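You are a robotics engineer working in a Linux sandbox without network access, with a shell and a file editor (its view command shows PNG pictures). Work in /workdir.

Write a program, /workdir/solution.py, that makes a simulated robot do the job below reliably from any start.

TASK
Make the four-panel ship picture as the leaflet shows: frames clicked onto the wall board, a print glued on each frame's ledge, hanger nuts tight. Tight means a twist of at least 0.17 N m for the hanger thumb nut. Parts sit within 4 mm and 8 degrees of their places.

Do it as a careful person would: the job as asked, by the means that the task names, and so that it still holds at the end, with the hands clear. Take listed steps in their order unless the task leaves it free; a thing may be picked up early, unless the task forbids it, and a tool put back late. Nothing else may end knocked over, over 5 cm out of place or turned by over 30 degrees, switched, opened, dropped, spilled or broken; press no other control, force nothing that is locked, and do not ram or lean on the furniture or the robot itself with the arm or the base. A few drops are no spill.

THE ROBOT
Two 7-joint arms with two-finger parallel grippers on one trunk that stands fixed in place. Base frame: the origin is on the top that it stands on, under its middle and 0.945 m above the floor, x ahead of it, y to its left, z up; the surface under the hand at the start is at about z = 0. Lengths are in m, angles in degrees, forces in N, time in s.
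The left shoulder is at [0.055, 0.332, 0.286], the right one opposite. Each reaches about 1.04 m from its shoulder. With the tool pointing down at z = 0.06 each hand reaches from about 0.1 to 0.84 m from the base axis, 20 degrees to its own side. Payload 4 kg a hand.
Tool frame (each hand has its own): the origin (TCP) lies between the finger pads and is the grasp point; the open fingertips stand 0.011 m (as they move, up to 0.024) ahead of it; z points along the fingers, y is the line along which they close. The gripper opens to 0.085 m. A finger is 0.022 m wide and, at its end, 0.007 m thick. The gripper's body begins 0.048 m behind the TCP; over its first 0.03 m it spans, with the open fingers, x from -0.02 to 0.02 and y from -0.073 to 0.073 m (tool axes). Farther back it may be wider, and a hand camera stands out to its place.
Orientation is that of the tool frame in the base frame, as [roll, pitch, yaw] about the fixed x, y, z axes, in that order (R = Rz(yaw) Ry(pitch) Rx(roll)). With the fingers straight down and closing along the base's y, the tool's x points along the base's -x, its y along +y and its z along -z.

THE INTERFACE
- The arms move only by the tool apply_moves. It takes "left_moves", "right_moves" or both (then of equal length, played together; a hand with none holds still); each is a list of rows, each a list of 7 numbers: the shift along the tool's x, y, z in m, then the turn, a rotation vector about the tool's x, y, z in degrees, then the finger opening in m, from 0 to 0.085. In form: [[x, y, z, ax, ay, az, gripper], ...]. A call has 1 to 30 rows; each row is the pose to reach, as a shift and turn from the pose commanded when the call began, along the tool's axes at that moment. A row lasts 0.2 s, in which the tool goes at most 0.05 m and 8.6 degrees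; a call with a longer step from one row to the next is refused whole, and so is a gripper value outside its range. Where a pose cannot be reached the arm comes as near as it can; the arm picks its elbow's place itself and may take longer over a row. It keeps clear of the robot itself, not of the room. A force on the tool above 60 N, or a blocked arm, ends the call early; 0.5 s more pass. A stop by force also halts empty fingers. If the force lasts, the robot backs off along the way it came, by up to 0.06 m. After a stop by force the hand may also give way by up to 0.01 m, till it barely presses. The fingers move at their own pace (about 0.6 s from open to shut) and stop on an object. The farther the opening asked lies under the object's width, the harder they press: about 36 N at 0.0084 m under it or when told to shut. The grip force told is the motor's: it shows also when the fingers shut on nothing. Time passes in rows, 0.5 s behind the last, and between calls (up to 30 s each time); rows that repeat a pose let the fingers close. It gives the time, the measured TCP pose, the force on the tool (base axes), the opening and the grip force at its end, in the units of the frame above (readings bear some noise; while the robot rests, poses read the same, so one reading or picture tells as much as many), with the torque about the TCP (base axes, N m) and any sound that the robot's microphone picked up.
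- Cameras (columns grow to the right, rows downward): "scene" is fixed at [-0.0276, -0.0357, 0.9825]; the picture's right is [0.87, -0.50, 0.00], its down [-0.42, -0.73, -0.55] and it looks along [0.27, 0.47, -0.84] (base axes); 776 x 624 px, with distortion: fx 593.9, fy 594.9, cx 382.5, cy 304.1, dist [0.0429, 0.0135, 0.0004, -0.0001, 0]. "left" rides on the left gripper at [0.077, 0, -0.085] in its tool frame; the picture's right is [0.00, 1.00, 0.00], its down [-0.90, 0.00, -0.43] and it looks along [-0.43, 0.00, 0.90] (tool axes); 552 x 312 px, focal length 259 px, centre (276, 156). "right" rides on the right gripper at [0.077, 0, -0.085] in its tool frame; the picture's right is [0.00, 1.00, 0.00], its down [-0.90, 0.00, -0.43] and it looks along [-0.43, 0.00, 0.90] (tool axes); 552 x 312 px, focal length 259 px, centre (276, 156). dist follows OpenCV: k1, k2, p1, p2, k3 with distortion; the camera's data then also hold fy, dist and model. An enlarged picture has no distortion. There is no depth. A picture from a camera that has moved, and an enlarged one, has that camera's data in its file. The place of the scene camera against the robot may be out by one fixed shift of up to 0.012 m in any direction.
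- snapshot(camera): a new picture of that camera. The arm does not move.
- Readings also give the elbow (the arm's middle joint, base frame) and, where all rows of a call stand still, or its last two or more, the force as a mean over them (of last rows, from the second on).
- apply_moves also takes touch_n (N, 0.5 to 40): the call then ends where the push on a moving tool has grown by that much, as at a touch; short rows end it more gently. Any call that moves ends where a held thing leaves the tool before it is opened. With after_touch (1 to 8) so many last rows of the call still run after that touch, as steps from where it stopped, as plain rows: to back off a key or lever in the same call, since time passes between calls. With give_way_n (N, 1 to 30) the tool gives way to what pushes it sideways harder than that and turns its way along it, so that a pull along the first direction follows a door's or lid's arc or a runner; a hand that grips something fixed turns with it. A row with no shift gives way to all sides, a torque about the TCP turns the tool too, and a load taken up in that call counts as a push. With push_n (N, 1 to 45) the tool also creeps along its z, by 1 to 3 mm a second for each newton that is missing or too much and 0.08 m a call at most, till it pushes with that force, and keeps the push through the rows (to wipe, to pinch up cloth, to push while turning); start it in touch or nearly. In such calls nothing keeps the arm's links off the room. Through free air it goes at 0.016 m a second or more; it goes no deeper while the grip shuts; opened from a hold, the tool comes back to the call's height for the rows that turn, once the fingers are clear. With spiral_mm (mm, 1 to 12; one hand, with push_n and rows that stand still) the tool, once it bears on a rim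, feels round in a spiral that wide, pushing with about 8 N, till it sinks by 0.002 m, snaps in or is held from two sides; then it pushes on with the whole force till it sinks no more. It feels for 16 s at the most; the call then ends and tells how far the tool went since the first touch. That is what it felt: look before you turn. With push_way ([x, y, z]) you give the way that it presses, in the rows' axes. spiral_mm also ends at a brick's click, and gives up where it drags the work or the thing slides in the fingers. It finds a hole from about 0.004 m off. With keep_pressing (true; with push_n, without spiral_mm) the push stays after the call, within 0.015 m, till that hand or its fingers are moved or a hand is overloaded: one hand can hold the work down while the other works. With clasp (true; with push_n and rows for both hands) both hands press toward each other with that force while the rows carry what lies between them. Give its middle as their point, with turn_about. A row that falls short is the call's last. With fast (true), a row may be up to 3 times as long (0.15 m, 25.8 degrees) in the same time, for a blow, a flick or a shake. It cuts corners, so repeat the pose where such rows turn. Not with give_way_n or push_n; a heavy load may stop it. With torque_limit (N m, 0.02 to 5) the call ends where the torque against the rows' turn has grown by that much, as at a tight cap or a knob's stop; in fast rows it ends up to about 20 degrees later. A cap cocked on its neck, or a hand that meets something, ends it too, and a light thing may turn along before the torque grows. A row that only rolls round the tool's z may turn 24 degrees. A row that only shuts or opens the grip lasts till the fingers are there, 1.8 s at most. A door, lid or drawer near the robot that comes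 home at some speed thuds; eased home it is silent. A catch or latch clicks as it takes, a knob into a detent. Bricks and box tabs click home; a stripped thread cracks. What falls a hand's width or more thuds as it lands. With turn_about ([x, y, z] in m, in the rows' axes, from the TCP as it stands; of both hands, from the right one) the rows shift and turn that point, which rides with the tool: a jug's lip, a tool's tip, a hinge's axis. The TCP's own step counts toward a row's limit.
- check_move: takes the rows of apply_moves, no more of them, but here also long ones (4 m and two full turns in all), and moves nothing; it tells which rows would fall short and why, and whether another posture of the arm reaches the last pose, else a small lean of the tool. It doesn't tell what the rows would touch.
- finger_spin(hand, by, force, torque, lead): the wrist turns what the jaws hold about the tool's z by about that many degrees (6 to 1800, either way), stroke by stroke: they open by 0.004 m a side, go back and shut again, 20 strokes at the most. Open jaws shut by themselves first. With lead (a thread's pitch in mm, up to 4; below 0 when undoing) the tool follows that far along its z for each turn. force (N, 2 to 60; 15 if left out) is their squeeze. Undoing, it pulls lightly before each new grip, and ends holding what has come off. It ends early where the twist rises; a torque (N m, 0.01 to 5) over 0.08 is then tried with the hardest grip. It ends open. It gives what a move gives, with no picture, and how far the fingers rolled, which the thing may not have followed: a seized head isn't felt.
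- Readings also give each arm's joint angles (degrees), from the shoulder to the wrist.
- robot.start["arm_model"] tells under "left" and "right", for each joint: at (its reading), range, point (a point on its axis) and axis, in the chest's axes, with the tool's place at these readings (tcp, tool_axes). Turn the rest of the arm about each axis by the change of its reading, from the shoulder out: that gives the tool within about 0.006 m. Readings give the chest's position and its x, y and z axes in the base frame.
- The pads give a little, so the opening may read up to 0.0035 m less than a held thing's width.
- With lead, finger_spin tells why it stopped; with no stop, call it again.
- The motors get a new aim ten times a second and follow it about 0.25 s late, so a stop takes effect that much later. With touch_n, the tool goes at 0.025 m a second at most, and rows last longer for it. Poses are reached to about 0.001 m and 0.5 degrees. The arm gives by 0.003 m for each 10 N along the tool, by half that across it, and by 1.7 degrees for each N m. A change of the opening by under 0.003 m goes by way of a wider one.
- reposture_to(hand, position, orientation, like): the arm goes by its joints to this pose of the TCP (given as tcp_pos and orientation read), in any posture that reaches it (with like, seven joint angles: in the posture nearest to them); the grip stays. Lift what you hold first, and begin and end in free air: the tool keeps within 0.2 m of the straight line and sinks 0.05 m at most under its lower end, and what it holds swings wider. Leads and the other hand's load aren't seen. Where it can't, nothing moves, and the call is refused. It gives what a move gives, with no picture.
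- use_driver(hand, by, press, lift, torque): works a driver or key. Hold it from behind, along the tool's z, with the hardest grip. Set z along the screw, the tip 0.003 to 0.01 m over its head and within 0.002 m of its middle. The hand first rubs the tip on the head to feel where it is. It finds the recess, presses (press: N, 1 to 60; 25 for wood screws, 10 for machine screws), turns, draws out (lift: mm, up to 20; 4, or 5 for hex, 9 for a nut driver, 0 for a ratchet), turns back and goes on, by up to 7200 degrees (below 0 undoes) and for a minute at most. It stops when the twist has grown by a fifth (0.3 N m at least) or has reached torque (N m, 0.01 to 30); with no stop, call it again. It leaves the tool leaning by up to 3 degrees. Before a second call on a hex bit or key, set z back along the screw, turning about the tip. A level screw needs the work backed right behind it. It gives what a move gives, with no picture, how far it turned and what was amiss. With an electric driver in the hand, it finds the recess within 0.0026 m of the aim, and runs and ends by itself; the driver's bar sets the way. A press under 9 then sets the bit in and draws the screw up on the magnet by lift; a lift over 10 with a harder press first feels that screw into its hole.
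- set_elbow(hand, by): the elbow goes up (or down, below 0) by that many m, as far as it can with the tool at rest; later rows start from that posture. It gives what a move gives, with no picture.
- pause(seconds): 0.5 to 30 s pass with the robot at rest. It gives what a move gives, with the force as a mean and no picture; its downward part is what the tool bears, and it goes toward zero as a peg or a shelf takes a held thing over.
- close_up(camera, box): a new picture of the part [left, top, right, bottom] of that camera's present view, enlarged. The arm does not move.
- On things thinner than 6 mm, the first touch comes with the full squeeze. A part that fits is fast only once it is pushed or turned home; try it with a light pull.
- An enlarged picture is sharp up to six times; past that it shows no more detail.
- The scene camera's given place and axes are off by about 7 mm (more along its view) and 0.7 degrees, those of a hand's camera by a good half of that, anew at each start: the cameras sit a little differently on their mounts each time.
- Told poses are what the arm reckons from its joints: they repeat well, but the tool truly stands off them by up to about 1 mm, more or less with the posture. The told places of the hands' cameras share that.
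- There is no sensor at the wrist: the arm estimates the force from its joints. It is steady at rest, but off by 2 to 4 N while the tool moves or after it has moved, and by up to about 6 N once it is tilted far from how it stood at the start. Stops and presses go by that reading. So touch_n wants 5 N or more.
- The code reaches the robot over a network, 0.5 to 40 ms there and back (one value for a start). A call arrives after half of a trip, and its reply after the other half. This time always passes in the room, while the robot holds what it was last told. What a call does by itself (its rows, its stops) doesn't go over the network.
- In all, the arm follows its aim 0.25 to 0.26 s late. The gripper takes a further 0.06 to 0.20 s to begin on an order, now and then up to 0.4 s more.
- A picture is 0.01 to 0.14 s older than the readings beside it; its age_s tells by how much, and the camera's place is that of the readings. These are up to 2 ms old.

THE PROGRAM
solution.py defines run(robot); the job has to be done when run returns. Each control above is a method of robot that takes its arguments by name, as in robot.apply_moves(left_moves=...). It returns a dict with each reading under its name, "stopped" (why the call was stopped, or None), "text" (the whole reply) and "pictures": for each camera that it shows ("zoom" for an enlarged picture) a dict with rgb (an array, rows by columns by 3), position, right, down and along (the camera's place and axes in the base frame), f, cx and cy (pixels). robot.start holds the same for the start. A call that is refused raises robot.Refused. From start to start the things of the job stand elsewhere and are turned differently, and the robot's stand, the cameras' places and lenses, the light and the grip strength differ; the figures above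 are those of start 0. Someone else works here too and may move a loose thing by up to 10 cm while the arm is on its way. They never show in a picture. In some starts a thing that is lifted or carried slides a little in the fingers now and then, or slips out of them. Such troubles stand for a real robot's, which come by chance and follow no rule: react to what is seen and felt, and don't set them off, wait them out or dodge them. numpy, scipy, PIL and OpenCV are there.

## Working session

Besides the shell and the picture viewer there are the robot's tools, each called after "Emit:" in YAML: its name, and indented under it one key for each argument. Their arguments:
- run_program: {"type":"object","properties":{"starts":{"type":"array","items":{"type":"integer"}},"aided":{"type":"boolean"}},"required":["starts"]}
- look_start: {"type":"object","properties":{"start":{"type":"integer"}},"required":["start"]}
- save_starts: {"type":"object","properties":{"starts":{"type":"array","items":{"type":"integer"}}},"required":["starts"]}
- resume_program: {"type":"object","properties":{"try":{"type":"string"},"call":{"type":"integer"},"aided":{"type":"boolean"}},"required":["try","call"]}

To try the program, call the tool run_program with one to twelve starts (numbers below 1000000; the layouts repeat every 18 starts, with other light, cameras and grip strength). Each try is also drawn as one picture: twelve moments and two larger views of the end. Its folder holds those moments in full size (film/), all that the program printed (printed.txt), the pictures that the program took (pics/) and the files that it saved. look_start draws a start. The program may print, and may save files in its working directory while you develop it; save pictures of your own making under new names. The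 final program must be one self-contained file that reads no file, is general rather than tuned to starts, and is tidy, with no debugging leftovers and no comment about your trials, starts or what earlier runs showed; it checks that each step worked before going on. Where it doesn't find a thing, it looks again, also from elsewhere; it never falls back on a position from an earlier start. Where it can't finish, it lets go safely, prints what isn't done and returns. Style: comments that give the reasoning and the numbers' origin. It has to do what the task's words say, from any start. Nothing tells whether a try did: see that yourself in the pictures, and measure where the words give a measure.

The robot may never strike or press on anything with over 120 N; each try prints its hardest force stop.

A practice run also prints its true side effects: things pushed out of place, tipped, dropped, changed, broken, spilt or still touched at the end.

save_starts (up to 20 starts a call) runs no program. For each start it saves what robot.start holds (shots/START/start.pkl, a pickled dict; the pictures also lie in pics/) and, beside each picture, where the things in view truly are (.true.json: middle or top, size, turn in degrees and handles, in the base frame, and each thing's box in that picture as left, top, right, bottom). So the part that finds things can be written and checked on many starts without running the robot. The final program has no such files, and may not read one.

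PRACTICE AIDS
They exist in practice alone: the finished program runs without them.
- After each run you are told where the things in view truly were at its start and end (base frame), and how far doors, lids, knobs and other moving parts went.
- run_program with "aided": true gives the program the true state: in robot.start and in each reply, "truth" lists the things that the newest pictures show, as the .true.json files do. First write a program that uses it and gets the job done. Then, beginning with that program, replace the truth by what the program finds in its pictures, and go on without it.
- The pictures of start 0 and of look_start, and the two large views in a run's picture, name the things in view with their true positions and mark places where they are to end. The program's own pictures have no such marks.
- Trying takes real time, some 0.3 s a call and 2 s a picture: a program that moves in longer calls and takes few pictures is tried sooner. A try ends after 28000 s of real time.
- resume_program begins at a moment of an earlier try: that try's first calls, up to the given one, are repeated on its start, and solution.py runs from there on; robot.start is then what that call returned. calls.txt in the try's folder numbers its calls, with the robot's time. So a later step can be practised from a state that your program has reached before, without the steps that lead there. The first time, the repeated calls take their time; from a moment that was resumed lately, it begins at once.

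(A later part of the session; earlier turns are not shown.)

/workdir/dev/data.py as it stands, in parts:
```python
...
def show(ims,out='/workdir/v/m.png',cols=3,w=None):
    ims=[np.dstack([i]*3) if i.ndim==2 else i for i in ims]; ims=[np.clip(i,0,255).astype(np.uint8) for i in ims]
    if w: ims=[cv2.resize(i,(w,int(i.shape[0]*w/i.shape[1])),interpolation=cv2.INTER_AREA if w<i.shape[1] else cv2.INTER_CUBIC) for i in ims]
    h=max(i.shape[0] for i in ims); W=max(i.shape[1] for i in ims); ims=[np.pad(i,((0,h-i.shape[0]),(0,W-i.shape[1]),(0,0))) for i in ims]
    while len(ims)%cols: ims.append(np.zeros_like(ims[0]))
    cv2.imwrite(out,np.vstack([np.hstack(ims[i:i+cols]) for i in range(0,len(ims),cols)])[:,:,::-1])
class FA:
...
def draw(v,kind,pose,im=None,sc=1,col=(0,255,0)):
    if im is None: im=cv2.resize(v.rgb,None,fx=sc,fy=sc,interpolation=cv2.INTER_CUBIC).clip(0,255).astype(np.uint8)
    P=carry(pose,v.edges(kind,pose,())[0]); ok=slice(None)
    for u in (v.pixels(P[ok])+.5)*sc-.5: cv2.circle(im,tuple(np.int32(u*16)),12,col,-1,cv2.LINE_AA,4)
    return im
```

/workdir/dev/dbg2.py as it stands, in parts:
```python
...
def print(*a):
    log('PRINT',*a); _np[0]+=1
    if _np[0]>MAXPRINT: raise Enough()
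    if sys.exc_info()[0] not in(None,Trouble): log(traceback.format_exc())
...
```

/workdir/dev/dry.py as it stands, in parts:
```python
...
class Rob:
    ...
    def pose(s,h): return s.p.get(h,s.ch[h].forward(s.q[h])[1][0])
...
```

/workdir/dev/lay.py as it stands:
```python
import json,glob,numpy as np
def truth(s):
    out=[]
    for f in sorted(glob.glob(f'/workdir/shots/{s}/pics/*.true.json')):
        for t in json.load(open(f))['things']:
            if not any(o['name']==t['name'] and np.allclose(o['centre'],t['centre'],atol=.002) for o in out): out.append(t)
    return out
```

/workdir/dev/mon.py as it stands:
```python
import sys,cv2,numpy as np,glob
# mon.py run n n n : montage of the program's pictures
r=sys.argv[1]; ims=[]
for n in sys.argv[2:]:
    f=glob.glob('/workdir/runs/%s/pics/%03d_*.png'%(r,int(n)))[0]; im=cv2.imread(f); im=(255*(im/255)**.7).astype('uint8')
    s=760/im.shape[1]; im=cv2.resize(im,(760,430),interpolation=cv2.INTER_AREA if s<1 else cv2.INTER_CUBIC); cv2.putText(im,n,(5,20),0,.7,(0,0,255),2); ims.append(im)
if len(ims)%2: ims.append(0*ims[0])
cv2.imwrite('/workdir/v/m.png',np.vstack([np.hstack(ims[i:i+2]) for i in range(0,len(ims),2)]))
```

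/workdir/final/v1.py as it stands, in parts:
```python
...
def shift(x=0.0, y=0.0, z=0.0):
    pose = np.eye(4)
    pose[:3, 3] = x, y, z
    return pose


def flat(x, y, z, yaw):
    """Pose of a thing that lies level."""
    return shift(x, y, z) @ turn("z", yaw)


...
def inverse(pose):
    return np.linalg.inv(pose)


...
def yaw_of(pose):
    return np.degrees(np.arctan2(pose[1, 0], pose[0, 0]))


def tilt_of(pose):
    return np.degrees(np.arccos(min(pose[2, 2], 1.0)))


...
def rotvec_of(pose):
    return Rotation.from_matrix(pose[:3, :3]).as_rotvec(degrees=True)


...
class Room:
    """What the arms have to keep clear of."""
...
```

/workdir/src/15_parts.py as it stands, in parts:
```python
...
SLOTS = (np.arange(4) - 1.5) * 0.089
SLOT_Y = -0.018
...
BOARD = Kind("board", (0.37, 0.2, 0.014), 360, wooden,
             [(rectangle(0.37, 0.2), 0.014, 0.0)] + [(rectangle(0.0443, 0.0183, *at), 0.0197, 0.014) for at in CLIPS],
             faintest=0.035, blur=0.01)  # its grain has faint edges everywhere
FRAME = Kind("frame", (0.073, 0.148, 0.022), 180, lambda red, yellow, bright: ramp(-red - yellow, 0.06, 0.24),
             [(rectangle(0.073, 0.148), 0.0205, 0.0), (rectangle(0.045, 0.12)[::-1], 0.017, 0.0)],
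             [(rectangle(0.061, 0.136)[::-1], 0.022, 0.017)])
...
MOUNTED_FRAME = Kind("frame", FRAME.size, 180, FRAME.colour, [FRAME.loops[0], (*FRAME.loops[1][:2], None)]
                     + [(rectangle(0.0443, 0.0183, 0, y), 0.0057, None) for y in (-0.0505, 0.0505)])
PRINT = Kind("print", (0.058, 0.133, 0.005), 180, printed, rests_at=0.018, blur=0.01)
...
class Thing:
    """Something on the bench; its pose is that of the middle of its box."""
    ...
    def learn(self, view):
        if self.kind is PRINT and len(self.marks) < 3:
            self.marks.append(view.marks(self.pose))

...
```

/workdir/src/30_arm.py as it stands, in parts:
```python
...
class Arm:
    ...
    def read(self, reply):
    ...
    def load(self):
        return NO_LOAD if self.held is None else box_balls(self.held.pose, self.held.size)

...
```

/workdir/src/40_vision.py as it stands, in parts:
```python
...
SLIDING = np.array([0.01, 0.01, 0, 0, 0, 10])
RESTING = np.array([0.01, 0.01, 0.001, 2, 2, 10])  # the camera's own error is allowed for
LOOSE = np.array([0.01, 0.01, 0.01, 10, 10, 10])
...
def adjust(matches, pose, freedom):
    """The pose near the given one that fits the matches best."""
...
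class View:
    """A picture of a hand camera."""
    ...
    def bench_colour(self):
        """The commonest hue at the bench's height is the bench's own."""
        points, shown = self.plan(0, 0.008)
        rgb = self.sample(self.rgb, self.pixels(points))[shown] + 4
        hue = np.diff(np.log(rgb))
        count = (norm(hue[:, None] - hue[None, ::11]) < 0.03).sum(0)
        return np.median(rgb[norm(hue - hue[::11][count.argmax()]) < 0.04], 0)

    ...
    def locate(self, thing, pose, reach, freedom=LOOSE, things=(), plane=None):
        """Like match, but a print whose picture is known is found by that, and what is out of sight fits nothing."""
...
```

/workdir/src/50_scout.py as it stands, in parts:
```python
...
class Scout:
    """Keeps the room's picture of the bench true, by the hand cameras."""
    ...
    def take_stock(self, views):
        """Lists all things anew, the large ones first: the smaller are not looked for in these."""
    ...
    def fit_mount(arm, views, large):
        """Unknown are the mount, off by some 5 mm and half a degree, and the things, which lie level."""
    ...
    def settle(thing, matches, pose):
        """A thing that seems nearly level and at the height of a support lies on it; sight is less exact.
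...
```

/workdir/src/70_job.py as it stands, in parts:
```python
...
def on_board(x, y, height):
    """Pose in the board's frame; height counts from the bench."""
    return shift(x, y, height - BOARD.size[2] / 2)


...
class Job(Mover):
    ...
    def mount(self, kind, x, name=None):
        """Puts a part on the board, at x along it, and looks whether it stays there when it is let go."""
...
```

```bash
cd /workdir; cat dev/data.py | cut -c1-260; sed -n '/^class Room/,$p' src/20_kin.py; cat src/10_head.py | sed -n 1,100p
```

```text
exec(open('/workdir/dev/off.py').read())
def loadk(f):
    d=pickle.load(open(f,'rb')); d['pic']['rgb']=cv2.imdecode(d['pic'].pop('png'),1); return d
def ks(run,tag='*'): return [loadk(f) for f in sorted(glob.glob(f'/workdir/runs/{run}/k???_{tag}.pkl'))]
RUNS=['024_start29']+['025_start%d'%s for s in(19,24,26,30,32)]
def show(ims,out='/workdir/v/m.png',cols=3,w=None):
    ims=[np.dstack([i]*3) if i.ndim==2 else i for i in ims]; ims=[np.clip(i,0,255).astype(np.uint8) for i in ims]
    if w: ims=[cv2.resize(i,(w,int(i.shape[0]*w/i.shape[1])),interpolation=cv2.INTER_AREA if w<i.shape[1] else cv2.INTER_CUBIC) for i in ims]
    h=max(i.shape[0] for i in ims); W=max(i.shape[1] for i in ims); ims=[np.pad(i,((0,h-i.shape[0]),(0,W-i.shape[1]),(0,0))) for i in ims]
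    while len(ims)%cols: ims.append(np.zeros_like(ims[0]))
    cv2.imwrite(out,np.vstack([np.hstack(ims[i:i+cols]) for i in range(0,len(ims),cols)])[:,:,::-1])
class FA:
    def __init__(s,room): s.room=room; s.mount=np.eye(4); s.tint=np.ones(3); s.held=None
def views(run,tag='*',arms=None):
    room=Room(); arms=arms or {h:FA(room) for h in('left','right')}; out=[]
    for k in ks(run,tag):
        a=arms[k['side']]; a.pose=k['tool']; a.opening=k['opening']; v=View(k['pic'],a); v.k=k; out.append(v)
    return out
KIND={'wall board':BOARD,'small box frame':FRAME,'brass wall hanger':HANGER,'hanger thumb nut':NUT,'small glue bottle':BOTTLE,'hanger rest':HANGER_REST,**{n+' print':PRINT for n in('bow','rock','wave','stern')}}
def things(run):
    out=[]
    for t in pickle.load(open(f'/workdir/runs/{run}/truth.pkl','rb')):
        if t['name'] in KIND:
            k=KIND[t['name']]; p=tpose(t)
            if k is BOARD: p[2,3]=.007
            if k is PRINT: p[2,3]=.0205
            if k is BOTTLE: p[2,3]=.0625
            if k is HANGER_REST: p=p@turn('z',90)
            th=Thing(k,p); th.name=t['name']; th.t=t; out.append(th)
    return out
def draw(v,kind,pose,im=None,sc=1,col=(0,255,0)):
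    if im is None: im=cv2.resize(v.rgb,None,fx=sc,fy=sc,interpolation=cv2.INTER_CUBIC).clip(0,255).astype(np.uint8)
    P=carry(pose,v.edges(kind,pose,())[0]); ok=slice(None)
    for u in (v.pixels(P[ok])+.5)*sc-.5: cv2.circle(im,tuple(np.int32(u*16)),12,col,-1,cv2.LINE_AA,4)
    return im
class Room:
    """What the arms have to keep clear of."""

    CLUTTER = 0.04  # no flat thing on the bench stands higher: a frame on the board is 0.036

    def __init__(self):
        self.leaflet = None  # middle of its foot, x pointing to the wall behind it
        self.things = []
        self.arms = []

    def over(self, thing, pose):
        """The things that reach higher than this one does at that pose, and so may hide a part of it."""
        return [t for t in self.things if t is not thing and t.top > pose[2, 3] + thing.kind.rise(pose)]

    def under(self, thing, pose):
        """The thing, and all that lies lower than it does at that pose."""
        return [t for t in self.things if t is thing or t.top < pose[2, 3] - thing.kind.rise(pose) + 0.002]

    def distance(self, points, skip):
        """From points to the wall, the leaflets, the robot's mast and the standing bottle."""
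        # Until the leaflet is seen, it may stand anywhere along a wall that is close by.
        foot = shift(0.39) if self.leaflet is None else self.leaflet
        x, y, z = np.moveaxis(carry(inverse(foot), points), -1, 0)
        # The sheet, 0.42 wide, leans back at 62 degrees up to 0.265; its stand reaches 0.193 back
        # to the wall. The leaflet of the next job begins 0.8 to the right.
        beside = -1.0 if self.leaflet is None else np.minimum(np.abs(y) - 0.212, y + 0.8)
        found = np.maximum(np.maximum(0.475 * z - 0.88 * x, z - 0.268), beside)
        found = np.minimum(found, foot[0, 3] + 0.195 - points[..., 0])
        if self.leaflet is not None:
            found = np.minimum(found, 1.0 - y)  # the side wall
        for a, b, radius in (([0.06, 0, 0.09], [-0.08, 0, 0.07], 0.05),
                             ([0, 0, 0.1], [-0.25, 0, 0.95], 0.04),
                             ([-0.15, -0.05, 0.95], [-0.15, 0.05, 0.95], 0.13)):
            found = np.minimum(found, to_segment(points, a, b) - radius)
        for thing in self.things:
            if thing.size[2] > self.CLUTTER and thing not in skip:
                found = np.minimum(found, to_box(points, thing.pose, thing.size))
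        return found

    def clearance(self, arm, joints, balls, working=False, skip=()):
        """Least free distance for each posture.

        On the way the whole arm has to stay over the clutter. When working, fingers and load may go
        down between the things; those in skip are the ones that they are meant to touch.
        """
        places, tool = arm.chain.forward(joints)
        along = np.linspace(0, 1, 7)[1:, None]
        links = [places[:, None, i] + along * (places[:, None, i + 2] - places[:, None, i])
                 for i in (1, 3)]
        hand = balls[:, :3] @ np.swapaxes(tool[:, :3, :3], 1, 2) + tool[:, None, :3, 3]
        points = np.concatenate(links + [hand], 1)
        radii = np.r_[LINK_RADII, balls[:, 3]]
        found = self.distance(points, skip)
        for other in self.arms:
            if other is arm:
                column = to_segment(hand, arm.chain.foot * [1, 1, 0], places[0, 1]) - FOOT_RADIUS
                upper = to_segment(hand, places[:, None, 1], places[:, None, 3]) - 0.055
                found[:, len(LINK_RADII):] = np.minimum(found[:, len(LINK_RADII):],
                                                        np.minimum(column, upper))
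            else:  # an arm in skip is going to be parked by then
                for a, b, radius in other.capsules(other.home if other in skip else other.joints):
                    found = np.minimum(found, to_segment(points, a, b) - radius)
        if not working:
            return (np.minimum(found, points[..., 2] - self.CLUTTER) - radii).min(1)
        found[:, :BODY_BALLS] = np.minimum(found, points[..., 2] - 0.015)[:, :BODY_BALLS]
        for thing in self.things:
            if thing not in skip:
                # Next to low things, whose places are well known, 8 mm less room will do.
                near = to_box(hand, thing.pose, thing.size) + 0.008
                found[:, len(LINK_RADII):] = np.minimum(found[:, len(LINK_RADII):], near)
        return (found - radii).min(1)
"""Builds the four-panel ship picture: frames, glue, prints, hangers, nuts.

Lengths are in m, angles in degrees, forces in N. A pose is a 4 x 4 matrix in the base frame.
"""
import itertools
from collections import Counter, namedtuple
from functools import cached_property

import cv2
import numpy as np
from scipy import ndimage
from scipy.optimize import least_squares
from scipy.spatial.transform import Rotation

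UP = np.array([0.0, 0.0, 1.0])
CORNERS = np.array(list(itertools.product((-1, 1), repeat=3)))


class Trouble(Exception):
    """A step did not work out; the caller may try it again."""


class OutOfReach(Trouble):
    """No arm has the room to work on a thing."""

    def __init__(self, thing):
        super().__init__("the %s is out of reach" % thing.name)
        self.thing = thing


# ---------------------------------------------------------------- poses

def turn(axis, degrees):
    """Pose(s) turned about the axis 'x', 'y' or 'z'."""
    angle = np.radians(np.asarray(degrees, float))
    i, j = {"x": (1, 2), "y": (2, 0), "z": (0, 1)}[axis]
    pose = np.tile(np.eye(4), angle.shape + (1, 1))
    pose[..., i, i] = pose[..., j, j] = np.cos(angle)
    pose[..., j, i] = np.sin(angle)
    pose[..., i, j] = -np.sin(angle)
    return pose


def shift(x=0.0, y=0.0, z=0.0):
    pose = np.eye(4)
    pose[:3, 3] = x, y, z
    return pose


def flat(x, y, z, yaw):
    """Pose of a thing that lies level."""
    return shift(x, y, z) @ turn("z", yaw)


def pose_of(position, rotation):
    pose = shift(*position)
    pose[:3, :3] = rotation
    return pose


def inverse(pose):
    return np.linalg.inv(pose)


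def carry(pose, points):
    """Points given in the pose's own frame, in the frame that the pose is given in."""
    return np.asarray(points, float) @ pose[:3, :3].T + pose[:3, 3]


def yaw_of(pose):
    return np.degrees(np.arctan2(pose[1, 0], pose[0, 0]))


def tilt_of(pose):
    return np.degrees(np.arccos(min(pose[2, 2], 1.0)))


def level(pose):
    return flat(*pose[:3, 3], yaw_of(pose))


def wrap(degrees, period=360.0):
    return (degrees + period / 2) % period - period / 2


def rotvec_of(pose):
    return Rotation.from_matrix(pose[:3, :3]).as_rotvec(degrees=True)


def norm(vectors):
    return np.linalg.norm(vectors, axis=-1)


def gap(a, b):
    """Level distance between two poses."""
    return norm(a[:2, 3] - b[:2, 3])


# Tool pointing straight down, closing along y, its camera on the -x side.
DOWN = turn("y", 180)
```

```bash
cd /workdir; cat dev/off.py | head -20; cat > dev/rp.py <<'E'
# offline replay of a plain run's survey: rp.py run  -> pickles mounts + things
exec(open('/workdir/dev/data.py').read())
import json,sys
from PIL import Image
def pic(run,n):
    f=glob.glob('/workdir/runs/%s/pics/%03d_*.png'%(run,n))[0]; d=json.load(open(f[:-3]+'json'))
    d={k:np.array(v) if isinstance(v,list) else v for k,v in d.items()}; d['rgb']=np.array(Image.open(f).convert('RGB')); return d,f
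def mk(run,n,arm,opening=.085):
    arm.opening=opening; return View(pic(run,n)[0],arm)
def survey(run):
    fs=sorted(glob.glob('/workdir/runs/%s/pics/0[0-5]?_[lr]*.png'%run))[2:]; room=Room(); arms={h:FA(room) for h in('left','right')}; room.arms=list(arms.values())
    for h,a in arms.items(): a.side=h
    vs=[mk(run,int(os.path.basename(f)[:3]),arms['left' if 'left' in os.path.basename(f) else 'right']) for f in fs]
    sc=Scout(room); over=vs[:-10]; c1=vs[-10:-5]; c2=vs[-5:]
    for a in arms.values(): a.tint=np.median([v.bench_colour() for v in over+c1[:1]+c2[:1] if v.arm is a],0)
    sc.take_stock(over); large=[t for t in room.things if t.kind in(BOARD,PRINT,FRAME)]
    for c in (c1,c2): sc.fit_mount(c[0].arm,c,large)
    return arms,room
if __name__=='__main__':
    arms,room=survey(sys.argv[1])
    for h,a in arms.items(): print(h,np.round(a.mount[:3,3]*1e3,1),np.round(rotvec_of(a.mount),2))
    pickle.dump(({h:(a.mount,a.tint) for h,a in arms.items()},[(t.name,t.pose) for t in room.things]),open('/workdir/v/%s.pkl'%sys.argv[1],'wb'))
    for t in room.things: print(t.name,np.round(t.pose[:3,3],4),round(yaw_of(t.pose),1))
E
export OMP_NUM_THREADS=1; (time python3 dev/rp.py 046_start220) > v/a.txt 2>&1 & python3 dev/rp.py 046_start223; wait; cat v/a.txt; python3 dev/mon.py 046_start223 277 279 286 291 293 301 309 322
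```

```text
# offline helpers: exec the src pieces
import sys,glob,pickle,json,time; sys.path[:0]=['/workdir/dev']
for f in sorted(glob.glob('/workdir/src/[0-9]*.py')): exec(compile(open(f).read(),f,'exec'))
import lay
np.set_printoptions(precision=4,suppress=True,linewidth=200)
class Fake:
    class Refused(Exception): pass
    def __init__(s,n): s.start=pickle.load(open(f'/workdir/shots/{n}/start.pkl','rb'))
def tpose(t): return flat(*t['centre'],t['yaw'])
Traceback (most recent call last):
  File "/workdir/dev/rp.py", line 20, in <module>
    arms,room=survey(sys.argv[1])
              ~~~~~~^^^^^^^^^^^^^
  File "/workdir/dev/rp.py", line 13, in survey
    vs=[mk(run,int(os.path.basename(f)[:3]),arms['left' if 'left' in os.path.basename(f) else 'right']) for f in fs]
                   ^^
NameError: name 'os' is not defined. Did you mean: 'fs'? Or did you forget to import 'os'?

real	0m0.475s
user	0m0.319s
sys	0m0.053sTraceback (most recent call last):
  File "/workdir/dev/rp.py", line 20, in <module>
    arms,room=survey(sys.argv[1])
              ~~~~~~^^^^^^^^^^^^^
  File "/workdir/dev/rp.py", line 13, in survey
    vs=[mk(run,int(os.path.basename(f)[:3]),arms['left' if 'left' in os.path.basename(f) else 'right']) for f in fs]
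                   ^^
NameError: name 'os' is not defined. Did you mean: 'fs'? Or did you forget to import 'os'?
```

View /workdir/v/m.png

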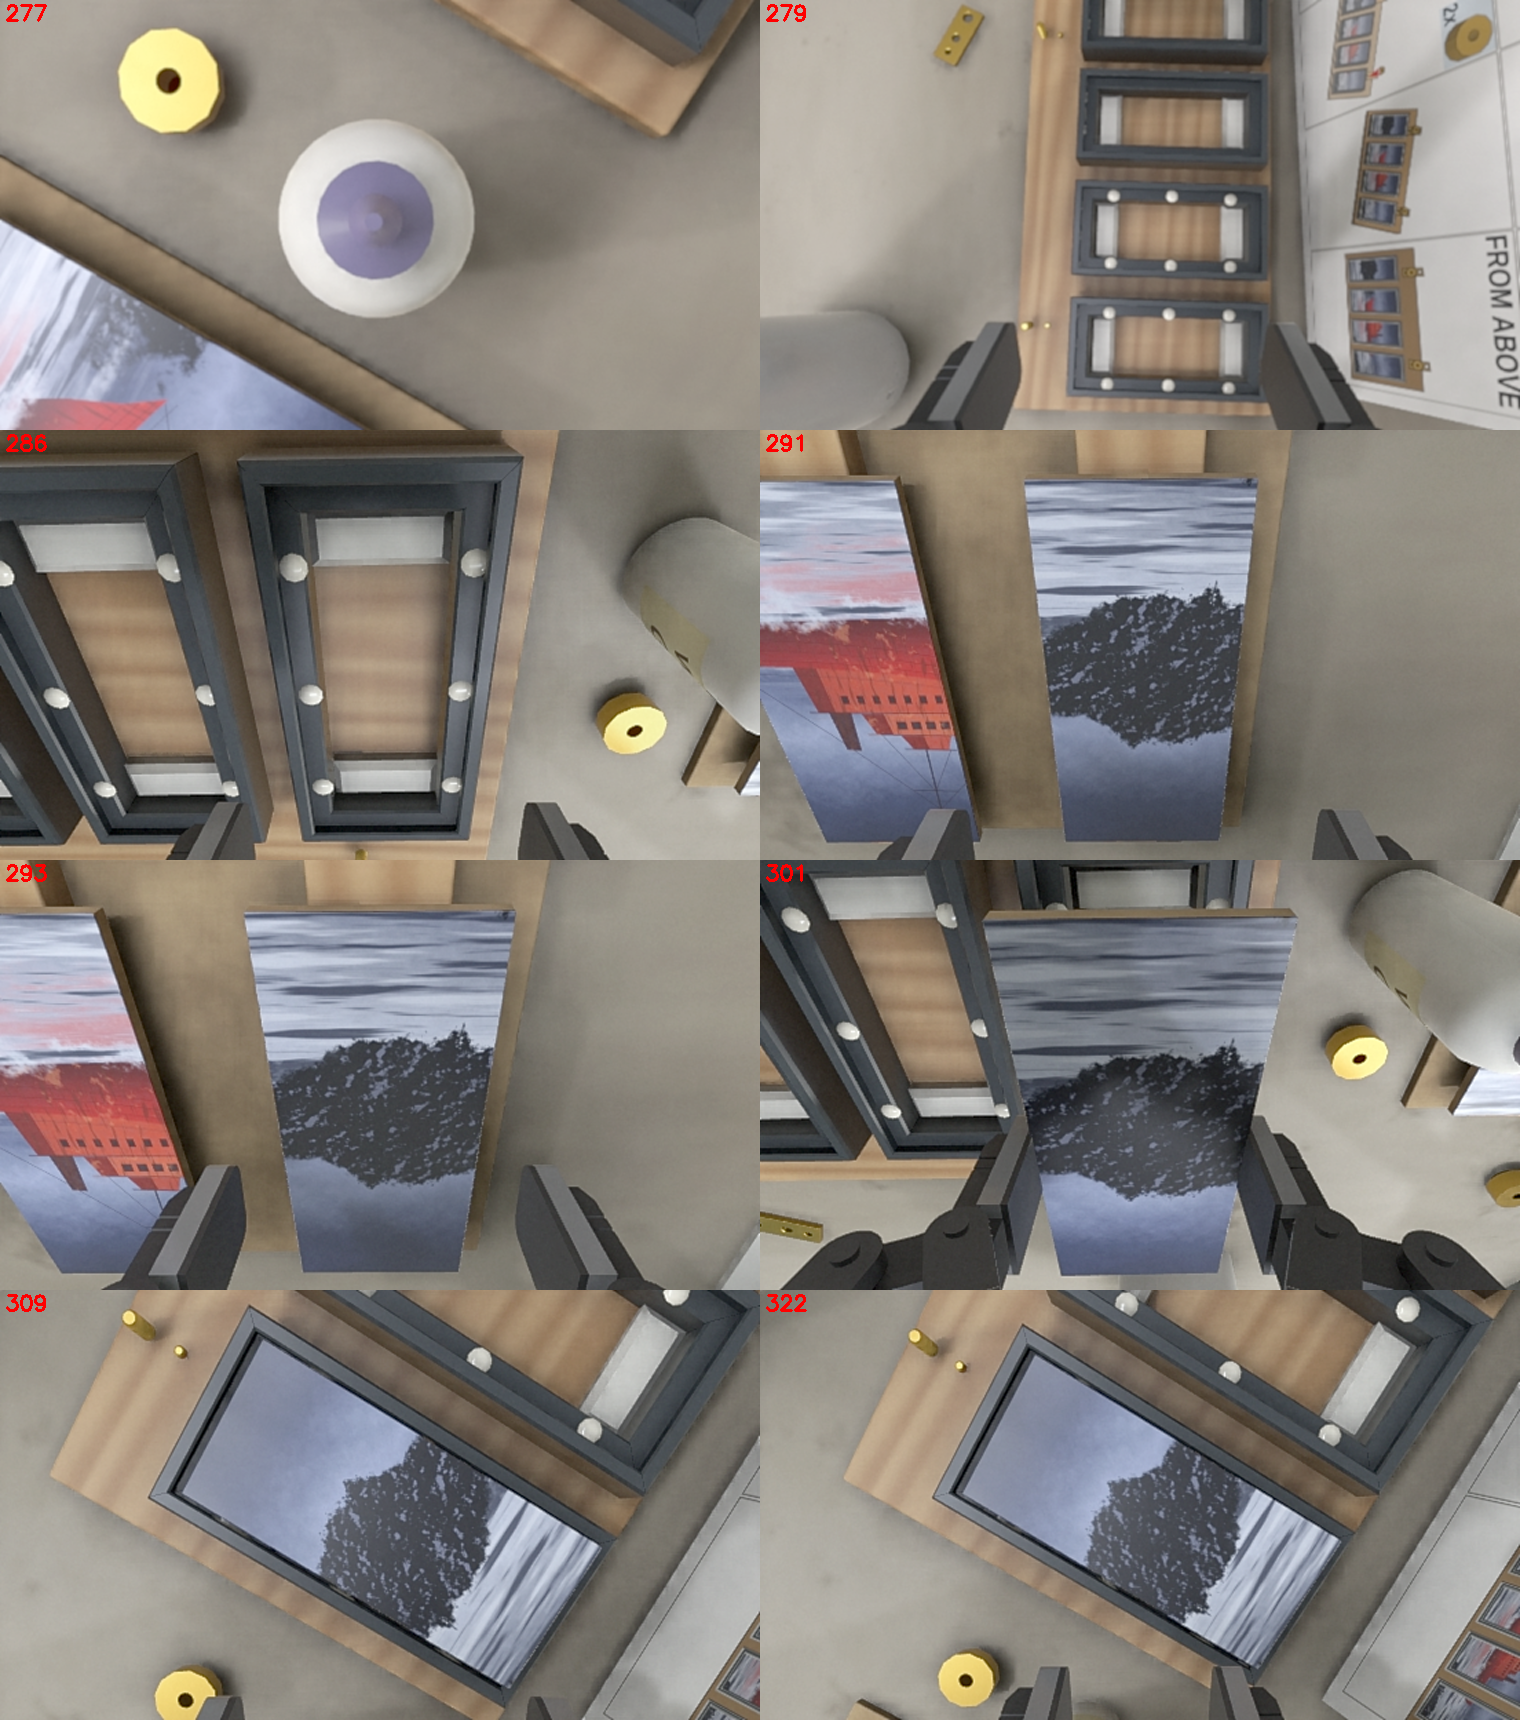

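```bash
cd /workdir; sed -i 's/^import json,sys/import json,sys,os/' dev/rp.py; export OMP_NUM_THREADS=1; (time python3 dev/rp.py 046_start220) > v/a.txt 2>&1 & python3 dev/rp.py 046_start223; wait; cat v/a.txt; grep -n -A45 "STEP 5" runs/042_start210/log.txt | grep -v "  #.*\(repost\)" | head -5; awk '/STEP 5/,/STEP 6/' runs/042_start210/log.txt | tail -42 | cut -c1-230
```

```text
left [-0.5 -0.5 -3.6] [ 0.48 -0.22  0.37]
right [0.1 0.2 0.8] [ 0.25 -0.02  0.05]
board [0.2979 0.4859 0.007 ] 88.9
bow print [0.319  0.17   0.0205] -90.9
wave print [0.3171 0.0788 0.0205] -90.8
rock print [0.4839 0.1667 0.0205] -90.8
stern print [0.4757 0.0837 0.0205] -90.2
frame [0.4425 1.0043 0.011 ] 54.6
frame [0.2819 0.8118 0.011 ] 92.3
frame [0.4702 0.8431 0.011 ] 98.0
frame [0.1051 0.9085 0.011 ] 68.2
glue bottle [0.3406 0.2513 0.0625] 0.0
hanger [0.1302 0.6168 0.002 ] -26.1
hanger [0.1635 0.7301 0.002 ] -16.4
nut [0.2784 0.2529 0.007 ] 21.1
nut [0.168  0.1262 0.007 ] 10.3
print rest [0.3148 0.1749 0.004 ] -90.2
print rest [0.3143 0.0842 0.004 ] -90.4
print rest [0.4764 0.1743 0.004 ] -90.1
print rest [0.4757 0.0837 0.004 ] -90.2
hanger rest [0.3216 0.7253 0.005 ] 90.2
left [ 3.8  1.5 -7.2] [ 0.05 -0.24 -0.04]
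right [-3.  -0.9 -2.2] [0.04 0.02 0.13]
board [0.268  0.4999 0.007 ] -90.2
bow print [0.2322 0.1405 0.0205] -87.5
wave print [0.2358 0.0502 0.0205] -87.5
rock print [0.3964 0.1475 0.0205] -87.6
stern print [0.4004 0.0572 0.0205] -87.6
frame [0.4127 0.8052 0.011 ] 85.2
frame [0.3693 0.9477 0.011 ] 67.0
frame [0.0637 0.783  0.011 ] 94.8
frame [0.1549 0.8848 0.011 ] 87.9
glue bottle [0.3457 0.2432 0.0625] 0.0
hanger [0.1083 0.682  0.002 ] 120.1
hanger [0.1014 0.9779 0.002 ] -106.4
nut [0.2323 0.2599 0.007 ] 7.9
print rest [0.2329 0.1408 0.004 ] -87.5
print rest [0.2367 0.0485 0.004 ] -87.4
print rest [0.3969 0.1483 0.004 ] -87.4
print rest [0.4005 0.0556 0.004 ] -87.7
hanger rest [0.2684 0.7324 0.005 ] 90.1

real	0m20.388s
user	0m19.651s
sys	0m0.463s
202:STEP 5 glue on the rock print call 142 t 336
204-  #144 close_up left
205-    ~<genexpr> board n=759 share=0.83/0.55 d=[-2.7, 0.6, 0.0] r=[0.0, 0.0, -0.0] | vs truth [-0.2, -0.4, -8.0] yaw 0.3 tilt 0/0
206-    ~<genexpr> board n=759 share=0.83/0.54 d=[-3.0, 0.7, 0.0] r=[0.0, 0.0, -0.0] | vs truth [-0.2, -0.2, -8.0] yaw 0.3 tilt 0/0
207-    ~seek wave print [0.289, -0.511, 0.02]
  #238 r t=534 repost dq=3  p=[413.3, -243.4, 160.7] f=[2.0, 1.7, -1.3] w=70.4 gf=0.0 tz=0.14 q=[4, 27, -3, 104, -9, 63, 148] 
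  #239 close_up right
    ~inspect glue bottle from [368, -220, 62] True | vs truth [-0.4, -1.6, -0.5] yaw -0.4 tilt 0/0
  #240 r t=536 repost dq=3  p=[263.6, -87.4, 265.2] f=[0.7, 1.2, -1.3] w=70.4 gf=0.0 tz=0.1 q=[38, 12, -3, 103, -9, 77, 142] 
  #241 close_up right
    ~<genexpr> board n=762 share=0.91/0.60 d=[1.2, -0.9, 0.0] r=[0.0, 0.0, -0.2] | vs truth [-1.0, -1.6, -8.0] yaw 0.1 tilt 0/0
    ~<genexpr> board n=763 share=0.91/0.60 d=[1.2, -0.9, 0.0] r=[0.0, 0.0, -0.2] | vs truth [-1.0, -1.6, -8.0] yaw 0.1 tilt 0/0
  #242 r t=537 apply_ 1r[0.0, 0.0, -0.0, -0.0, 0.0, 0.0, 70.0]  p=[263.7, -87.5, 264.9] f=[1.2, 0.9, -1.4] w=70.4 gf=0.1 tz=0.07 q=[38, 12, -3, 103, -9, 77, 142] 
  #243 r t=543 repost dq=2  p=[240.6, -17.6, 180.0] f=[2.9, 1.3, -0.5] w=70.4 gf=0.0 tz=0.04 q=[53, 20, -3, 108, -4, 58, 38] 
  #244 r t=549 repost dq=1  p=[181.2, 41.6, 103.5] f=[1.2, 0.4, -0.2] w=70.4 gf=0.1 tz=0.17 q=[73, 28, 1, 114, -1, 39, -65] 
  #245 close_up right
    ~board_by_mark frame n=272 share=0.87/0.63 d=[-0.0, 0.1, 1.0] r=[-0.1, -0.4, -0.0] | vs truth [-0.6, -2.2, 1.0] yaw 0.0 tilt 0/0
    ~pick rock print at [0.452, -0.42, 0.02] right cost 14 tilt 0 final True
  #246 r t=550 apply_ 1r[0.0, 0.0, 0.0, 0.0, -0.0, 0.0, 70.0]  p=[181.2, 41.6, 103.6] f=[1.1, 1.0, -0.3] w=70.4 gf=0.0 tz=0.15 q=[73, 28, 1, 114, -1, 39, -65] 
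  #247 r t=553 repost dq=1  p=[335.5, -119.4, 176.5] f=[0.2, 3.7, -1.5] w=70.4 gf=0.1 tz=0.13 q=[30, 16, -5, 115, -3, 50, -28] 
  #248 r t=556 repost dq=1  p=[348.2, -313.3, 237.1] f=[2.7, 3.4, 1.0] w=70.4 gf=0.0 tz=0.09 q=[-13, 4, -12, 117, -4, 60, 9] 
  #249 r t=557 repost dq=1  p=[453.0, -418.9, 109.8] f=[-0.3, 1.9, -0.4] w=70.4 gf=0.0 tz=0.12 q=[-14, 28, -1, 111, 0, 41, 14] 
  #250 r t=558 apply_ 1r[0.1, 0.3, -0.0, 0.0, -0.0, 0.0, 70.0]  p=[452.8, -418.7, 110.1] f=[0.7, 2.6, 0.6] w=70.4 gf=0.1 tz=0.11 q=[-14, 28, -1, 111, 0, 41, 14] 
  #251 close_up right
    ~reach_for print n=122 share=0.96/0.70 d=[0.1, -0.2, -0.8] r=[-0.4, 2.0, -0.2] | vs truth [-0.7, -1.1, -0.7] yaw 0.3 tilt 2/0
  #252 r t=559 apply_ 2r[-0.1, -0.2, 50.0, 0.0, 0.0, 0.0, 70.0]  p=[452.8, -418.4, 59.9] f=[0.9, 2.7, 1.1] w=70.4 gf=0.0 tz=0.15 q=[-14, 34, -1, 114, 0, 33, 14] 
  #253 close_up right
    ~reach_for print n=122 share=0.95/0.67 d=[-0.1, -0.2, -0.2] r=[0.2, 1.1, 0.1] | vs truth [-0.9, -0.8, -0.0] yaw 0.5 tilt 1/0
  #254 r t=561 apply_ 8r[-0.1, -0.2, 30.0, -0.0, -0.0, -0.1, 70.0] {'touch_n': 6} p=[452.4, -418.6, 30.1] f=[1.7, 1.3, 0.1] w=70.4 gf=0.0 tz=0.09 q=[-14, 38, -1, 115, 0, 28, 14] 
  #255 r t=562 apply_ 1r[-0.0, 0.0, 0.0, 0.0, 0.0, 0.0, 54.0]  p=[452.4, -418.7, 30.2] f=[1.2, 1.5, 0.5] w=58.0 gf=10.4 tz=0.09 q=[-14, 38, -1, 115, 0, 28, 14] 
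  #256 r t=564 apply_ 3r[-0.0, 0.0, -60.0, 0.0, 0.0, 0.0, 54.0]  p=[452.3, -418.2, 91.1] f=[-0.1, 4.1, -1.6] w=58.0 gf=10.4 tz=0.03 q=[-14, 30, -1, 112, 0, 38, 14] 
  #257 r t=566 repost dq=1  p=[355.0, -480.4, 110.7] f=[0.9, 1.9, -2.0] w=58.0 gf=10.9 tz=0.01 q=[-28, 21, -1, 124, 0, 35, 28] 
  #258 r t=569 repost dq=1  p=[428.6, -236.5, 194.1] f=[0.8, 0.9, -1.4] w=58.0 gf=10.6 tz=0.01 q=[13, 17, -2, 108, 0, 54, -13] 
  #259 r t=572 repost dq=1  p=[181.8, 41.5, 103.9] f=[0.5, 0.5, -0.8] w=58.0 gf=10.7 tz=0.0 q=[71, 28, -1, 114, 1, 38, -68] 
  #260 close_up right
    ~see_load print n=82 share=0.98/0.82 d=[0.1, 0.1, 0.2] r=[-0.6, -0.1, -0.1] | vs truth [-0.5, -2.2, 1.1] yaw -0.2 tilt 2/1
    ~see_load print n=82 share=0.98/0.82 d=[0.1, 0.1, 0.2] r=[-0.6, -0.1, -0.1] | vs truth [-0.5, -2.2, 1.1] yaw -0.2 tilt 2/1
    ~see_load print n=82 share=0.98/0.82 d=[0.1, 0.1, 0.2] r=[-0.6, -0.1, -0.1] | vs truth [-0.5, -2.2, 1.1] yaw -0.2 tilt 2/1
  #261 r t=575 apply_ 11r[0.4, -0.3, 40.1, 0.3, -0.1, -0.2, 54.0] {'touch_n': 6} p=[181.7, 41.9, 63.5] f=[0.2, 2.7, 0.6] w=58.0 gf=10.2 tz=0.11 q=[70, 32, -1, 116, 1, 31, -68] 
    ~true_up ([-0.2, -0.4, -0.1], [0.0, 0.0, 0.3]) -> ([-0.2, -0.4, -0.1], [0.0, 0.0, 0.3])
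  #262 r t=578 apply_ 10r[0.0, 0.1, 14.0, -0.0, -0.0, 0.0, 54.0] {'touch_n': 6} p=[181.6, 42.8, 55.7] f=[1.1, 0.8, -0.3] w=58.0 gf=10.6 tz=0.16 q=[71, 34, -1, 116, 1, 30, -68] ["stopped in row 9 (right hand): the force on the tool
  #263 r t=579 apply_ 1r[0.0, 0.0, 0.0, 0.0, 0.0, 0.0, 63.0]  p=[181.6, 42.8, 55.6] f=[1.7, 1.5, -0.1] w=63.2 gf=0.1 tz=0.14 q=[71, 34, -1, 116, 1, 30, -68] 
  #264 r t=580 apply_ 3r[-0.0, 0.0, -80.0, 0.0, 0.0, 0.0, 63.0]  p=[181.9, 41.5, 136.4] f=[0.6, 1.0, -0.4] w=63.2 gf=0.1 tz=0.02 q=[70, 24, -2, 112, 1, 44, -67] 
  #265 r t=585 repost dq=2  p=[155.8, 86.5, 131.4] f=[1.5, 1.5, -0.3] w=63.2 gf=0.1 tz=-0.04 q=[85, 36, 2, 93, 9, 64, -147] 
  #266 close_up right
    ~inspect rock print from [181, 41, 34] True | vs truth [-1.4, -1.6, 2.5] yaw -0.1 tilt 0/3
STEP 6 press the rock print call 266 t 0
```

```bash
cd /workdir; cat > dev/rq.py <<'E'
exec(open('/workdir/dev/rp.py').read().split("if __name__")[0])
def arms_of(run):
    m,th=pickle.load(open('/workdir/v/%s.pkl'%run,'rb')); A={}
    for h in m: A[h]=FA(None); A[h].mount,A[h].tint=m[h]
    return A,dict(th)
ims=[]
for run,h,name,x,ns in(('046_start220','right','wave print',SLOTS[3],(522,527,529,537)),('046_start223','left','rock print',SLOTS[0],(286,291,293,301))):
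    A,th=arms_of(run); a=A[h]; v=mk(run,ns[0],a,.07)
    guess=th['board']@on_board(x,SLOT_Y,.025); F=Thing(MOUNTED_FRAME,guess)
    f=v.locate(F,guess,.012,SLIDING); f=v.locate(F,flat(*f.pose[:2,3],.025,yaw_of(f.pose)),.008,RESTING); print(run,'frame',np.round(f.pose[:3,3]*1e3,1),yaw_of(f.pose),tilt_of(f.pose),f.share,f.merit,'tool',np.round(v.tool[:3,3]*1e3,1))
    g=v.locate(F,flat(*f.pose[:2,3],.025,yaw_of(f.pose)),.003,SLIDING); print('   sliding',np.round(g.pose[:3,3]*1e3,1),g.share)
    ims.append(draw(v,MOUNTED_FRAME,f.pose,sc=1.4))
    P=Thing(PRINT,th[name]); ms=[]
    for n,r in zip(ns[1:3],(.01,.002)):
        v=mk(run,n,a,.07); m,pose,share,_=v.locate(P,P.pose,r,RESTING); ms+=m; P.pose=Scout.settle(P,ms,adjust(ms,pose,LOOSE)); P.learn(v); print('  print',np.round(P.pose[:3,3]*1e3,1),yaw_of(P.pose),share,np.round(v.tool[:3,3]*1e3,1))
    ims.append(draw(v,PRINT,P.pose,sc=1.4))
    held=inverse(v.tool@shift(z=.03))@P.pose; v=mk(run,ns[3],a,.058)
    fit=v.locate(P,v.tool@held,.003,plane=held[[0,2,1],:3]); d=inverse(v.tool@held)@fit.pose; print('  load',np.round(fit.pose[:3,3]*1e3,1),np.round(d[:3,3]*1e3,1),np.round(rotvec_of(d),1),'tool',np.round(v.tool[:3,3]*1e3,1))
    p2=adjust(fit.matches,v.tool@held@shift(*d[:2,3]),SLIDING); print('  load sliding',np.round(p2[:3,3]*1e3,1),yaw_of(p2))
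    ims.append(draw(v,PRINT,p2,sc=1.4))
show(ims,cols=2)
E
OMP_NUM_THREADS=1 python3 dev/rq.py
```

```text
046_start220 frame [254.7 374.6  24.7] -90.18399104871733 0.8574864433933831 0.6871107791090075 0.48344235360076465 tool [249.8 367.4 105.4]
   sliding [254.9 374.7  25. ] 0.6675141576754878
  print [235.   53.3  20.5] -87.5962945522861 0.6582459842148626 [252.4  48.8 110.6]
  print [235.5  53.4  20.5] -87.57843373207596 1.0 [244.   49.1  61.2]
  load [248.7 372.7  92.3] [-0.4  0.8 -1.9] [-0.2 -1.1  0.1] tool [249.9 367.7 105.6]
  load sliding [249.7 372.4  94.2] -90.62684369937422
046_start223 frame [314.4 352.3  25.4] 88.57725777760668 0.12243375039175523 0.88591478463464 0.6521529119568271 tool [314.  351.8 105.4]
   sliding [314.4 352.3  25. ] 0.8481433122611607
  print [480.9 168.9  20.5] -90.55840082361095 0.9497923396930398 [463.8 169.1 109.8]
  print [481.  169.   20.5] -90.59616852054702 1.0 [475.5 169.   60.5]
  load [315.1 351.5  94. ] [ 0.1 -0.9 -0.1] [-0.3 -1.1 -0.2] tool [313.7 351.5 104.7]
  load sliding [314.8 351.3  94.1] 88.01930287478324
```

View /workdir/v/m.png

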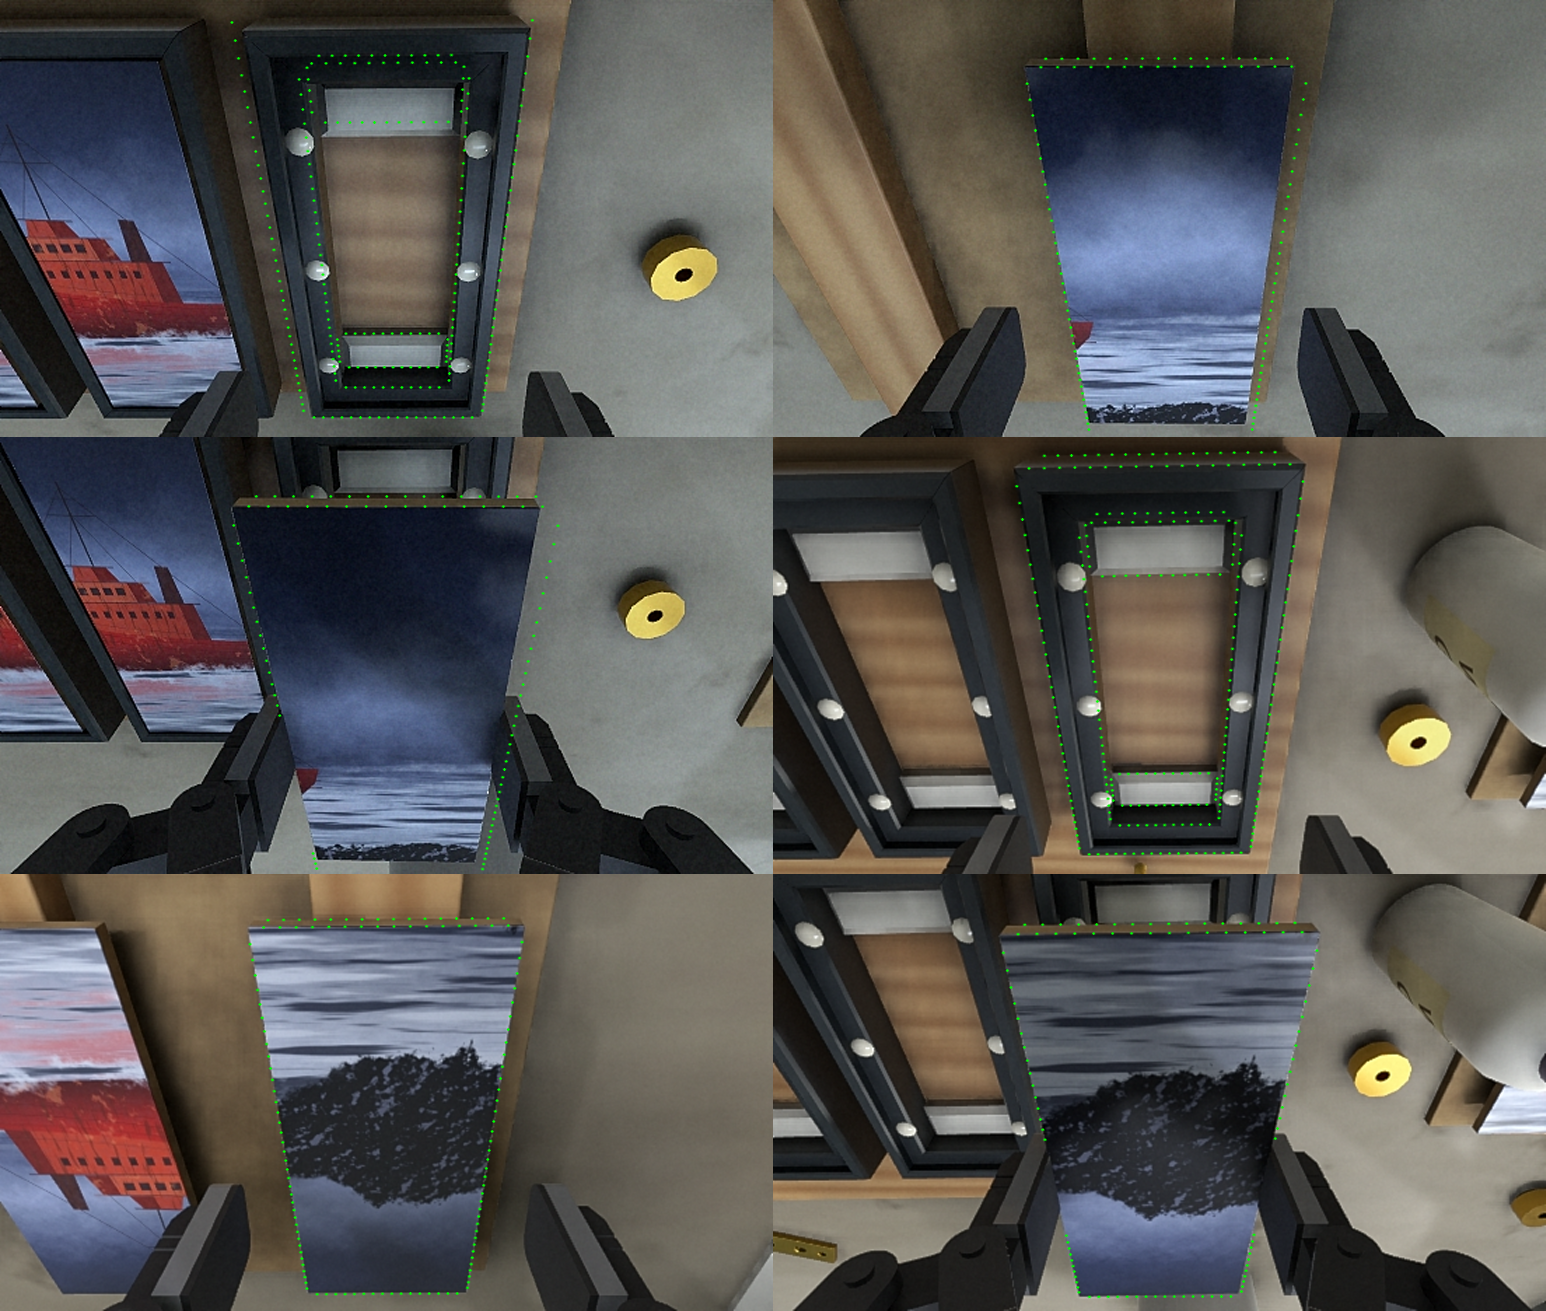

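```bash
cd /workdir; cat > dev/rq2.py <<'E'
exec(open('/workdir/dev/rq.py').read().split("ims=[]")[0])
ims=[]
run='046_start223'; A,th=arms_of(run)
for n in (309,322,346,370,992):
    d,f=pic(run,n); h='left'; a=A[h]; v=mk(run,n,a,.036)
    F=Thing(MOUNTED_FRAME,flat(.3144,.3523,.025,88.6)); P=Thing(PRINT,flat(.3144,.3523,.035,88.6))
    p=v.locate(P,P.pose,.005); fr=v.locate(F,F.pose,.003,SLIDING,[Thing(PRINT,p.pose@shift(z=.002))]); dd=inverse(fr.pose)@p.pose
    print(n,np.round(fr.pose[:3,3]*1e3,1),round(fr.share,2),np.round(dd[:3,3]*1e3,1),np.round(rotvec_of(dd),1),round(p.share,2))
    ims.append(cv2.resize(255*(v.rgb/255)**.6,None,fx=2.6,fy=2.6,interpolation=cv2.INTER_CUBIC))
show([ims[0],ims[-1]],cols=1)
E
OMP_NUM_THREADS=1 python3 dev/rq2.py; sed -n 278,300p runs/046_start223/calls.txt | tr '\n' ';'
```

```text
309 [314.2 352.4  25. ] 1.0 [ 0.5 -2.5 11.2] [-2.8 -0.1  0.1] 0.92
322 [313.8 352.4  25. ] 1.0 [ 0.4 -2.6 11.4] [-2.6  0.2  0.2] 0.91
346 [314.2 352.4  25. ] 1.0 [ 0.9 -4.8 14.4] [ 1.2 -0.4 -0.3] 0.99
370 [314.  352.4  25. ] 1.0 [ 0.4 -2.6 11.2] [-2.5  0.1  0.2] 0.93
992 [313.9 352.   25. ] 1.0 [ 0.4 -2.5 10.5] [-2.4  0.2  0.2] 0.91
278 613.1 s close_up;279 615.5 s reposture_to;280 615.6 s close_up;281 618.2 s reposture_to;282 619.3 s apply_moves;283 621.7 s apply_moves;284 623.0 s apply_moves;285 624.8 s apply_moves;286 626.1 s apply_moves;287 626.8 s apply_moves;288 628.1 s apply_moves;289 629.9 s apply_moves;290 630.6 s apply_moves;291 631.7 s apply_moves;292 632.8 s reposture_to;293 633.7 s apply_moves;294 635.9 s apply_moves;295 637.1 s apply_moves;296 643.9 s reposture_to;297 644.8 s apply_moves;298 647.5 s apply_moves;299 648.4 s apply_moves;300 652.1 s reposture_to;
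```

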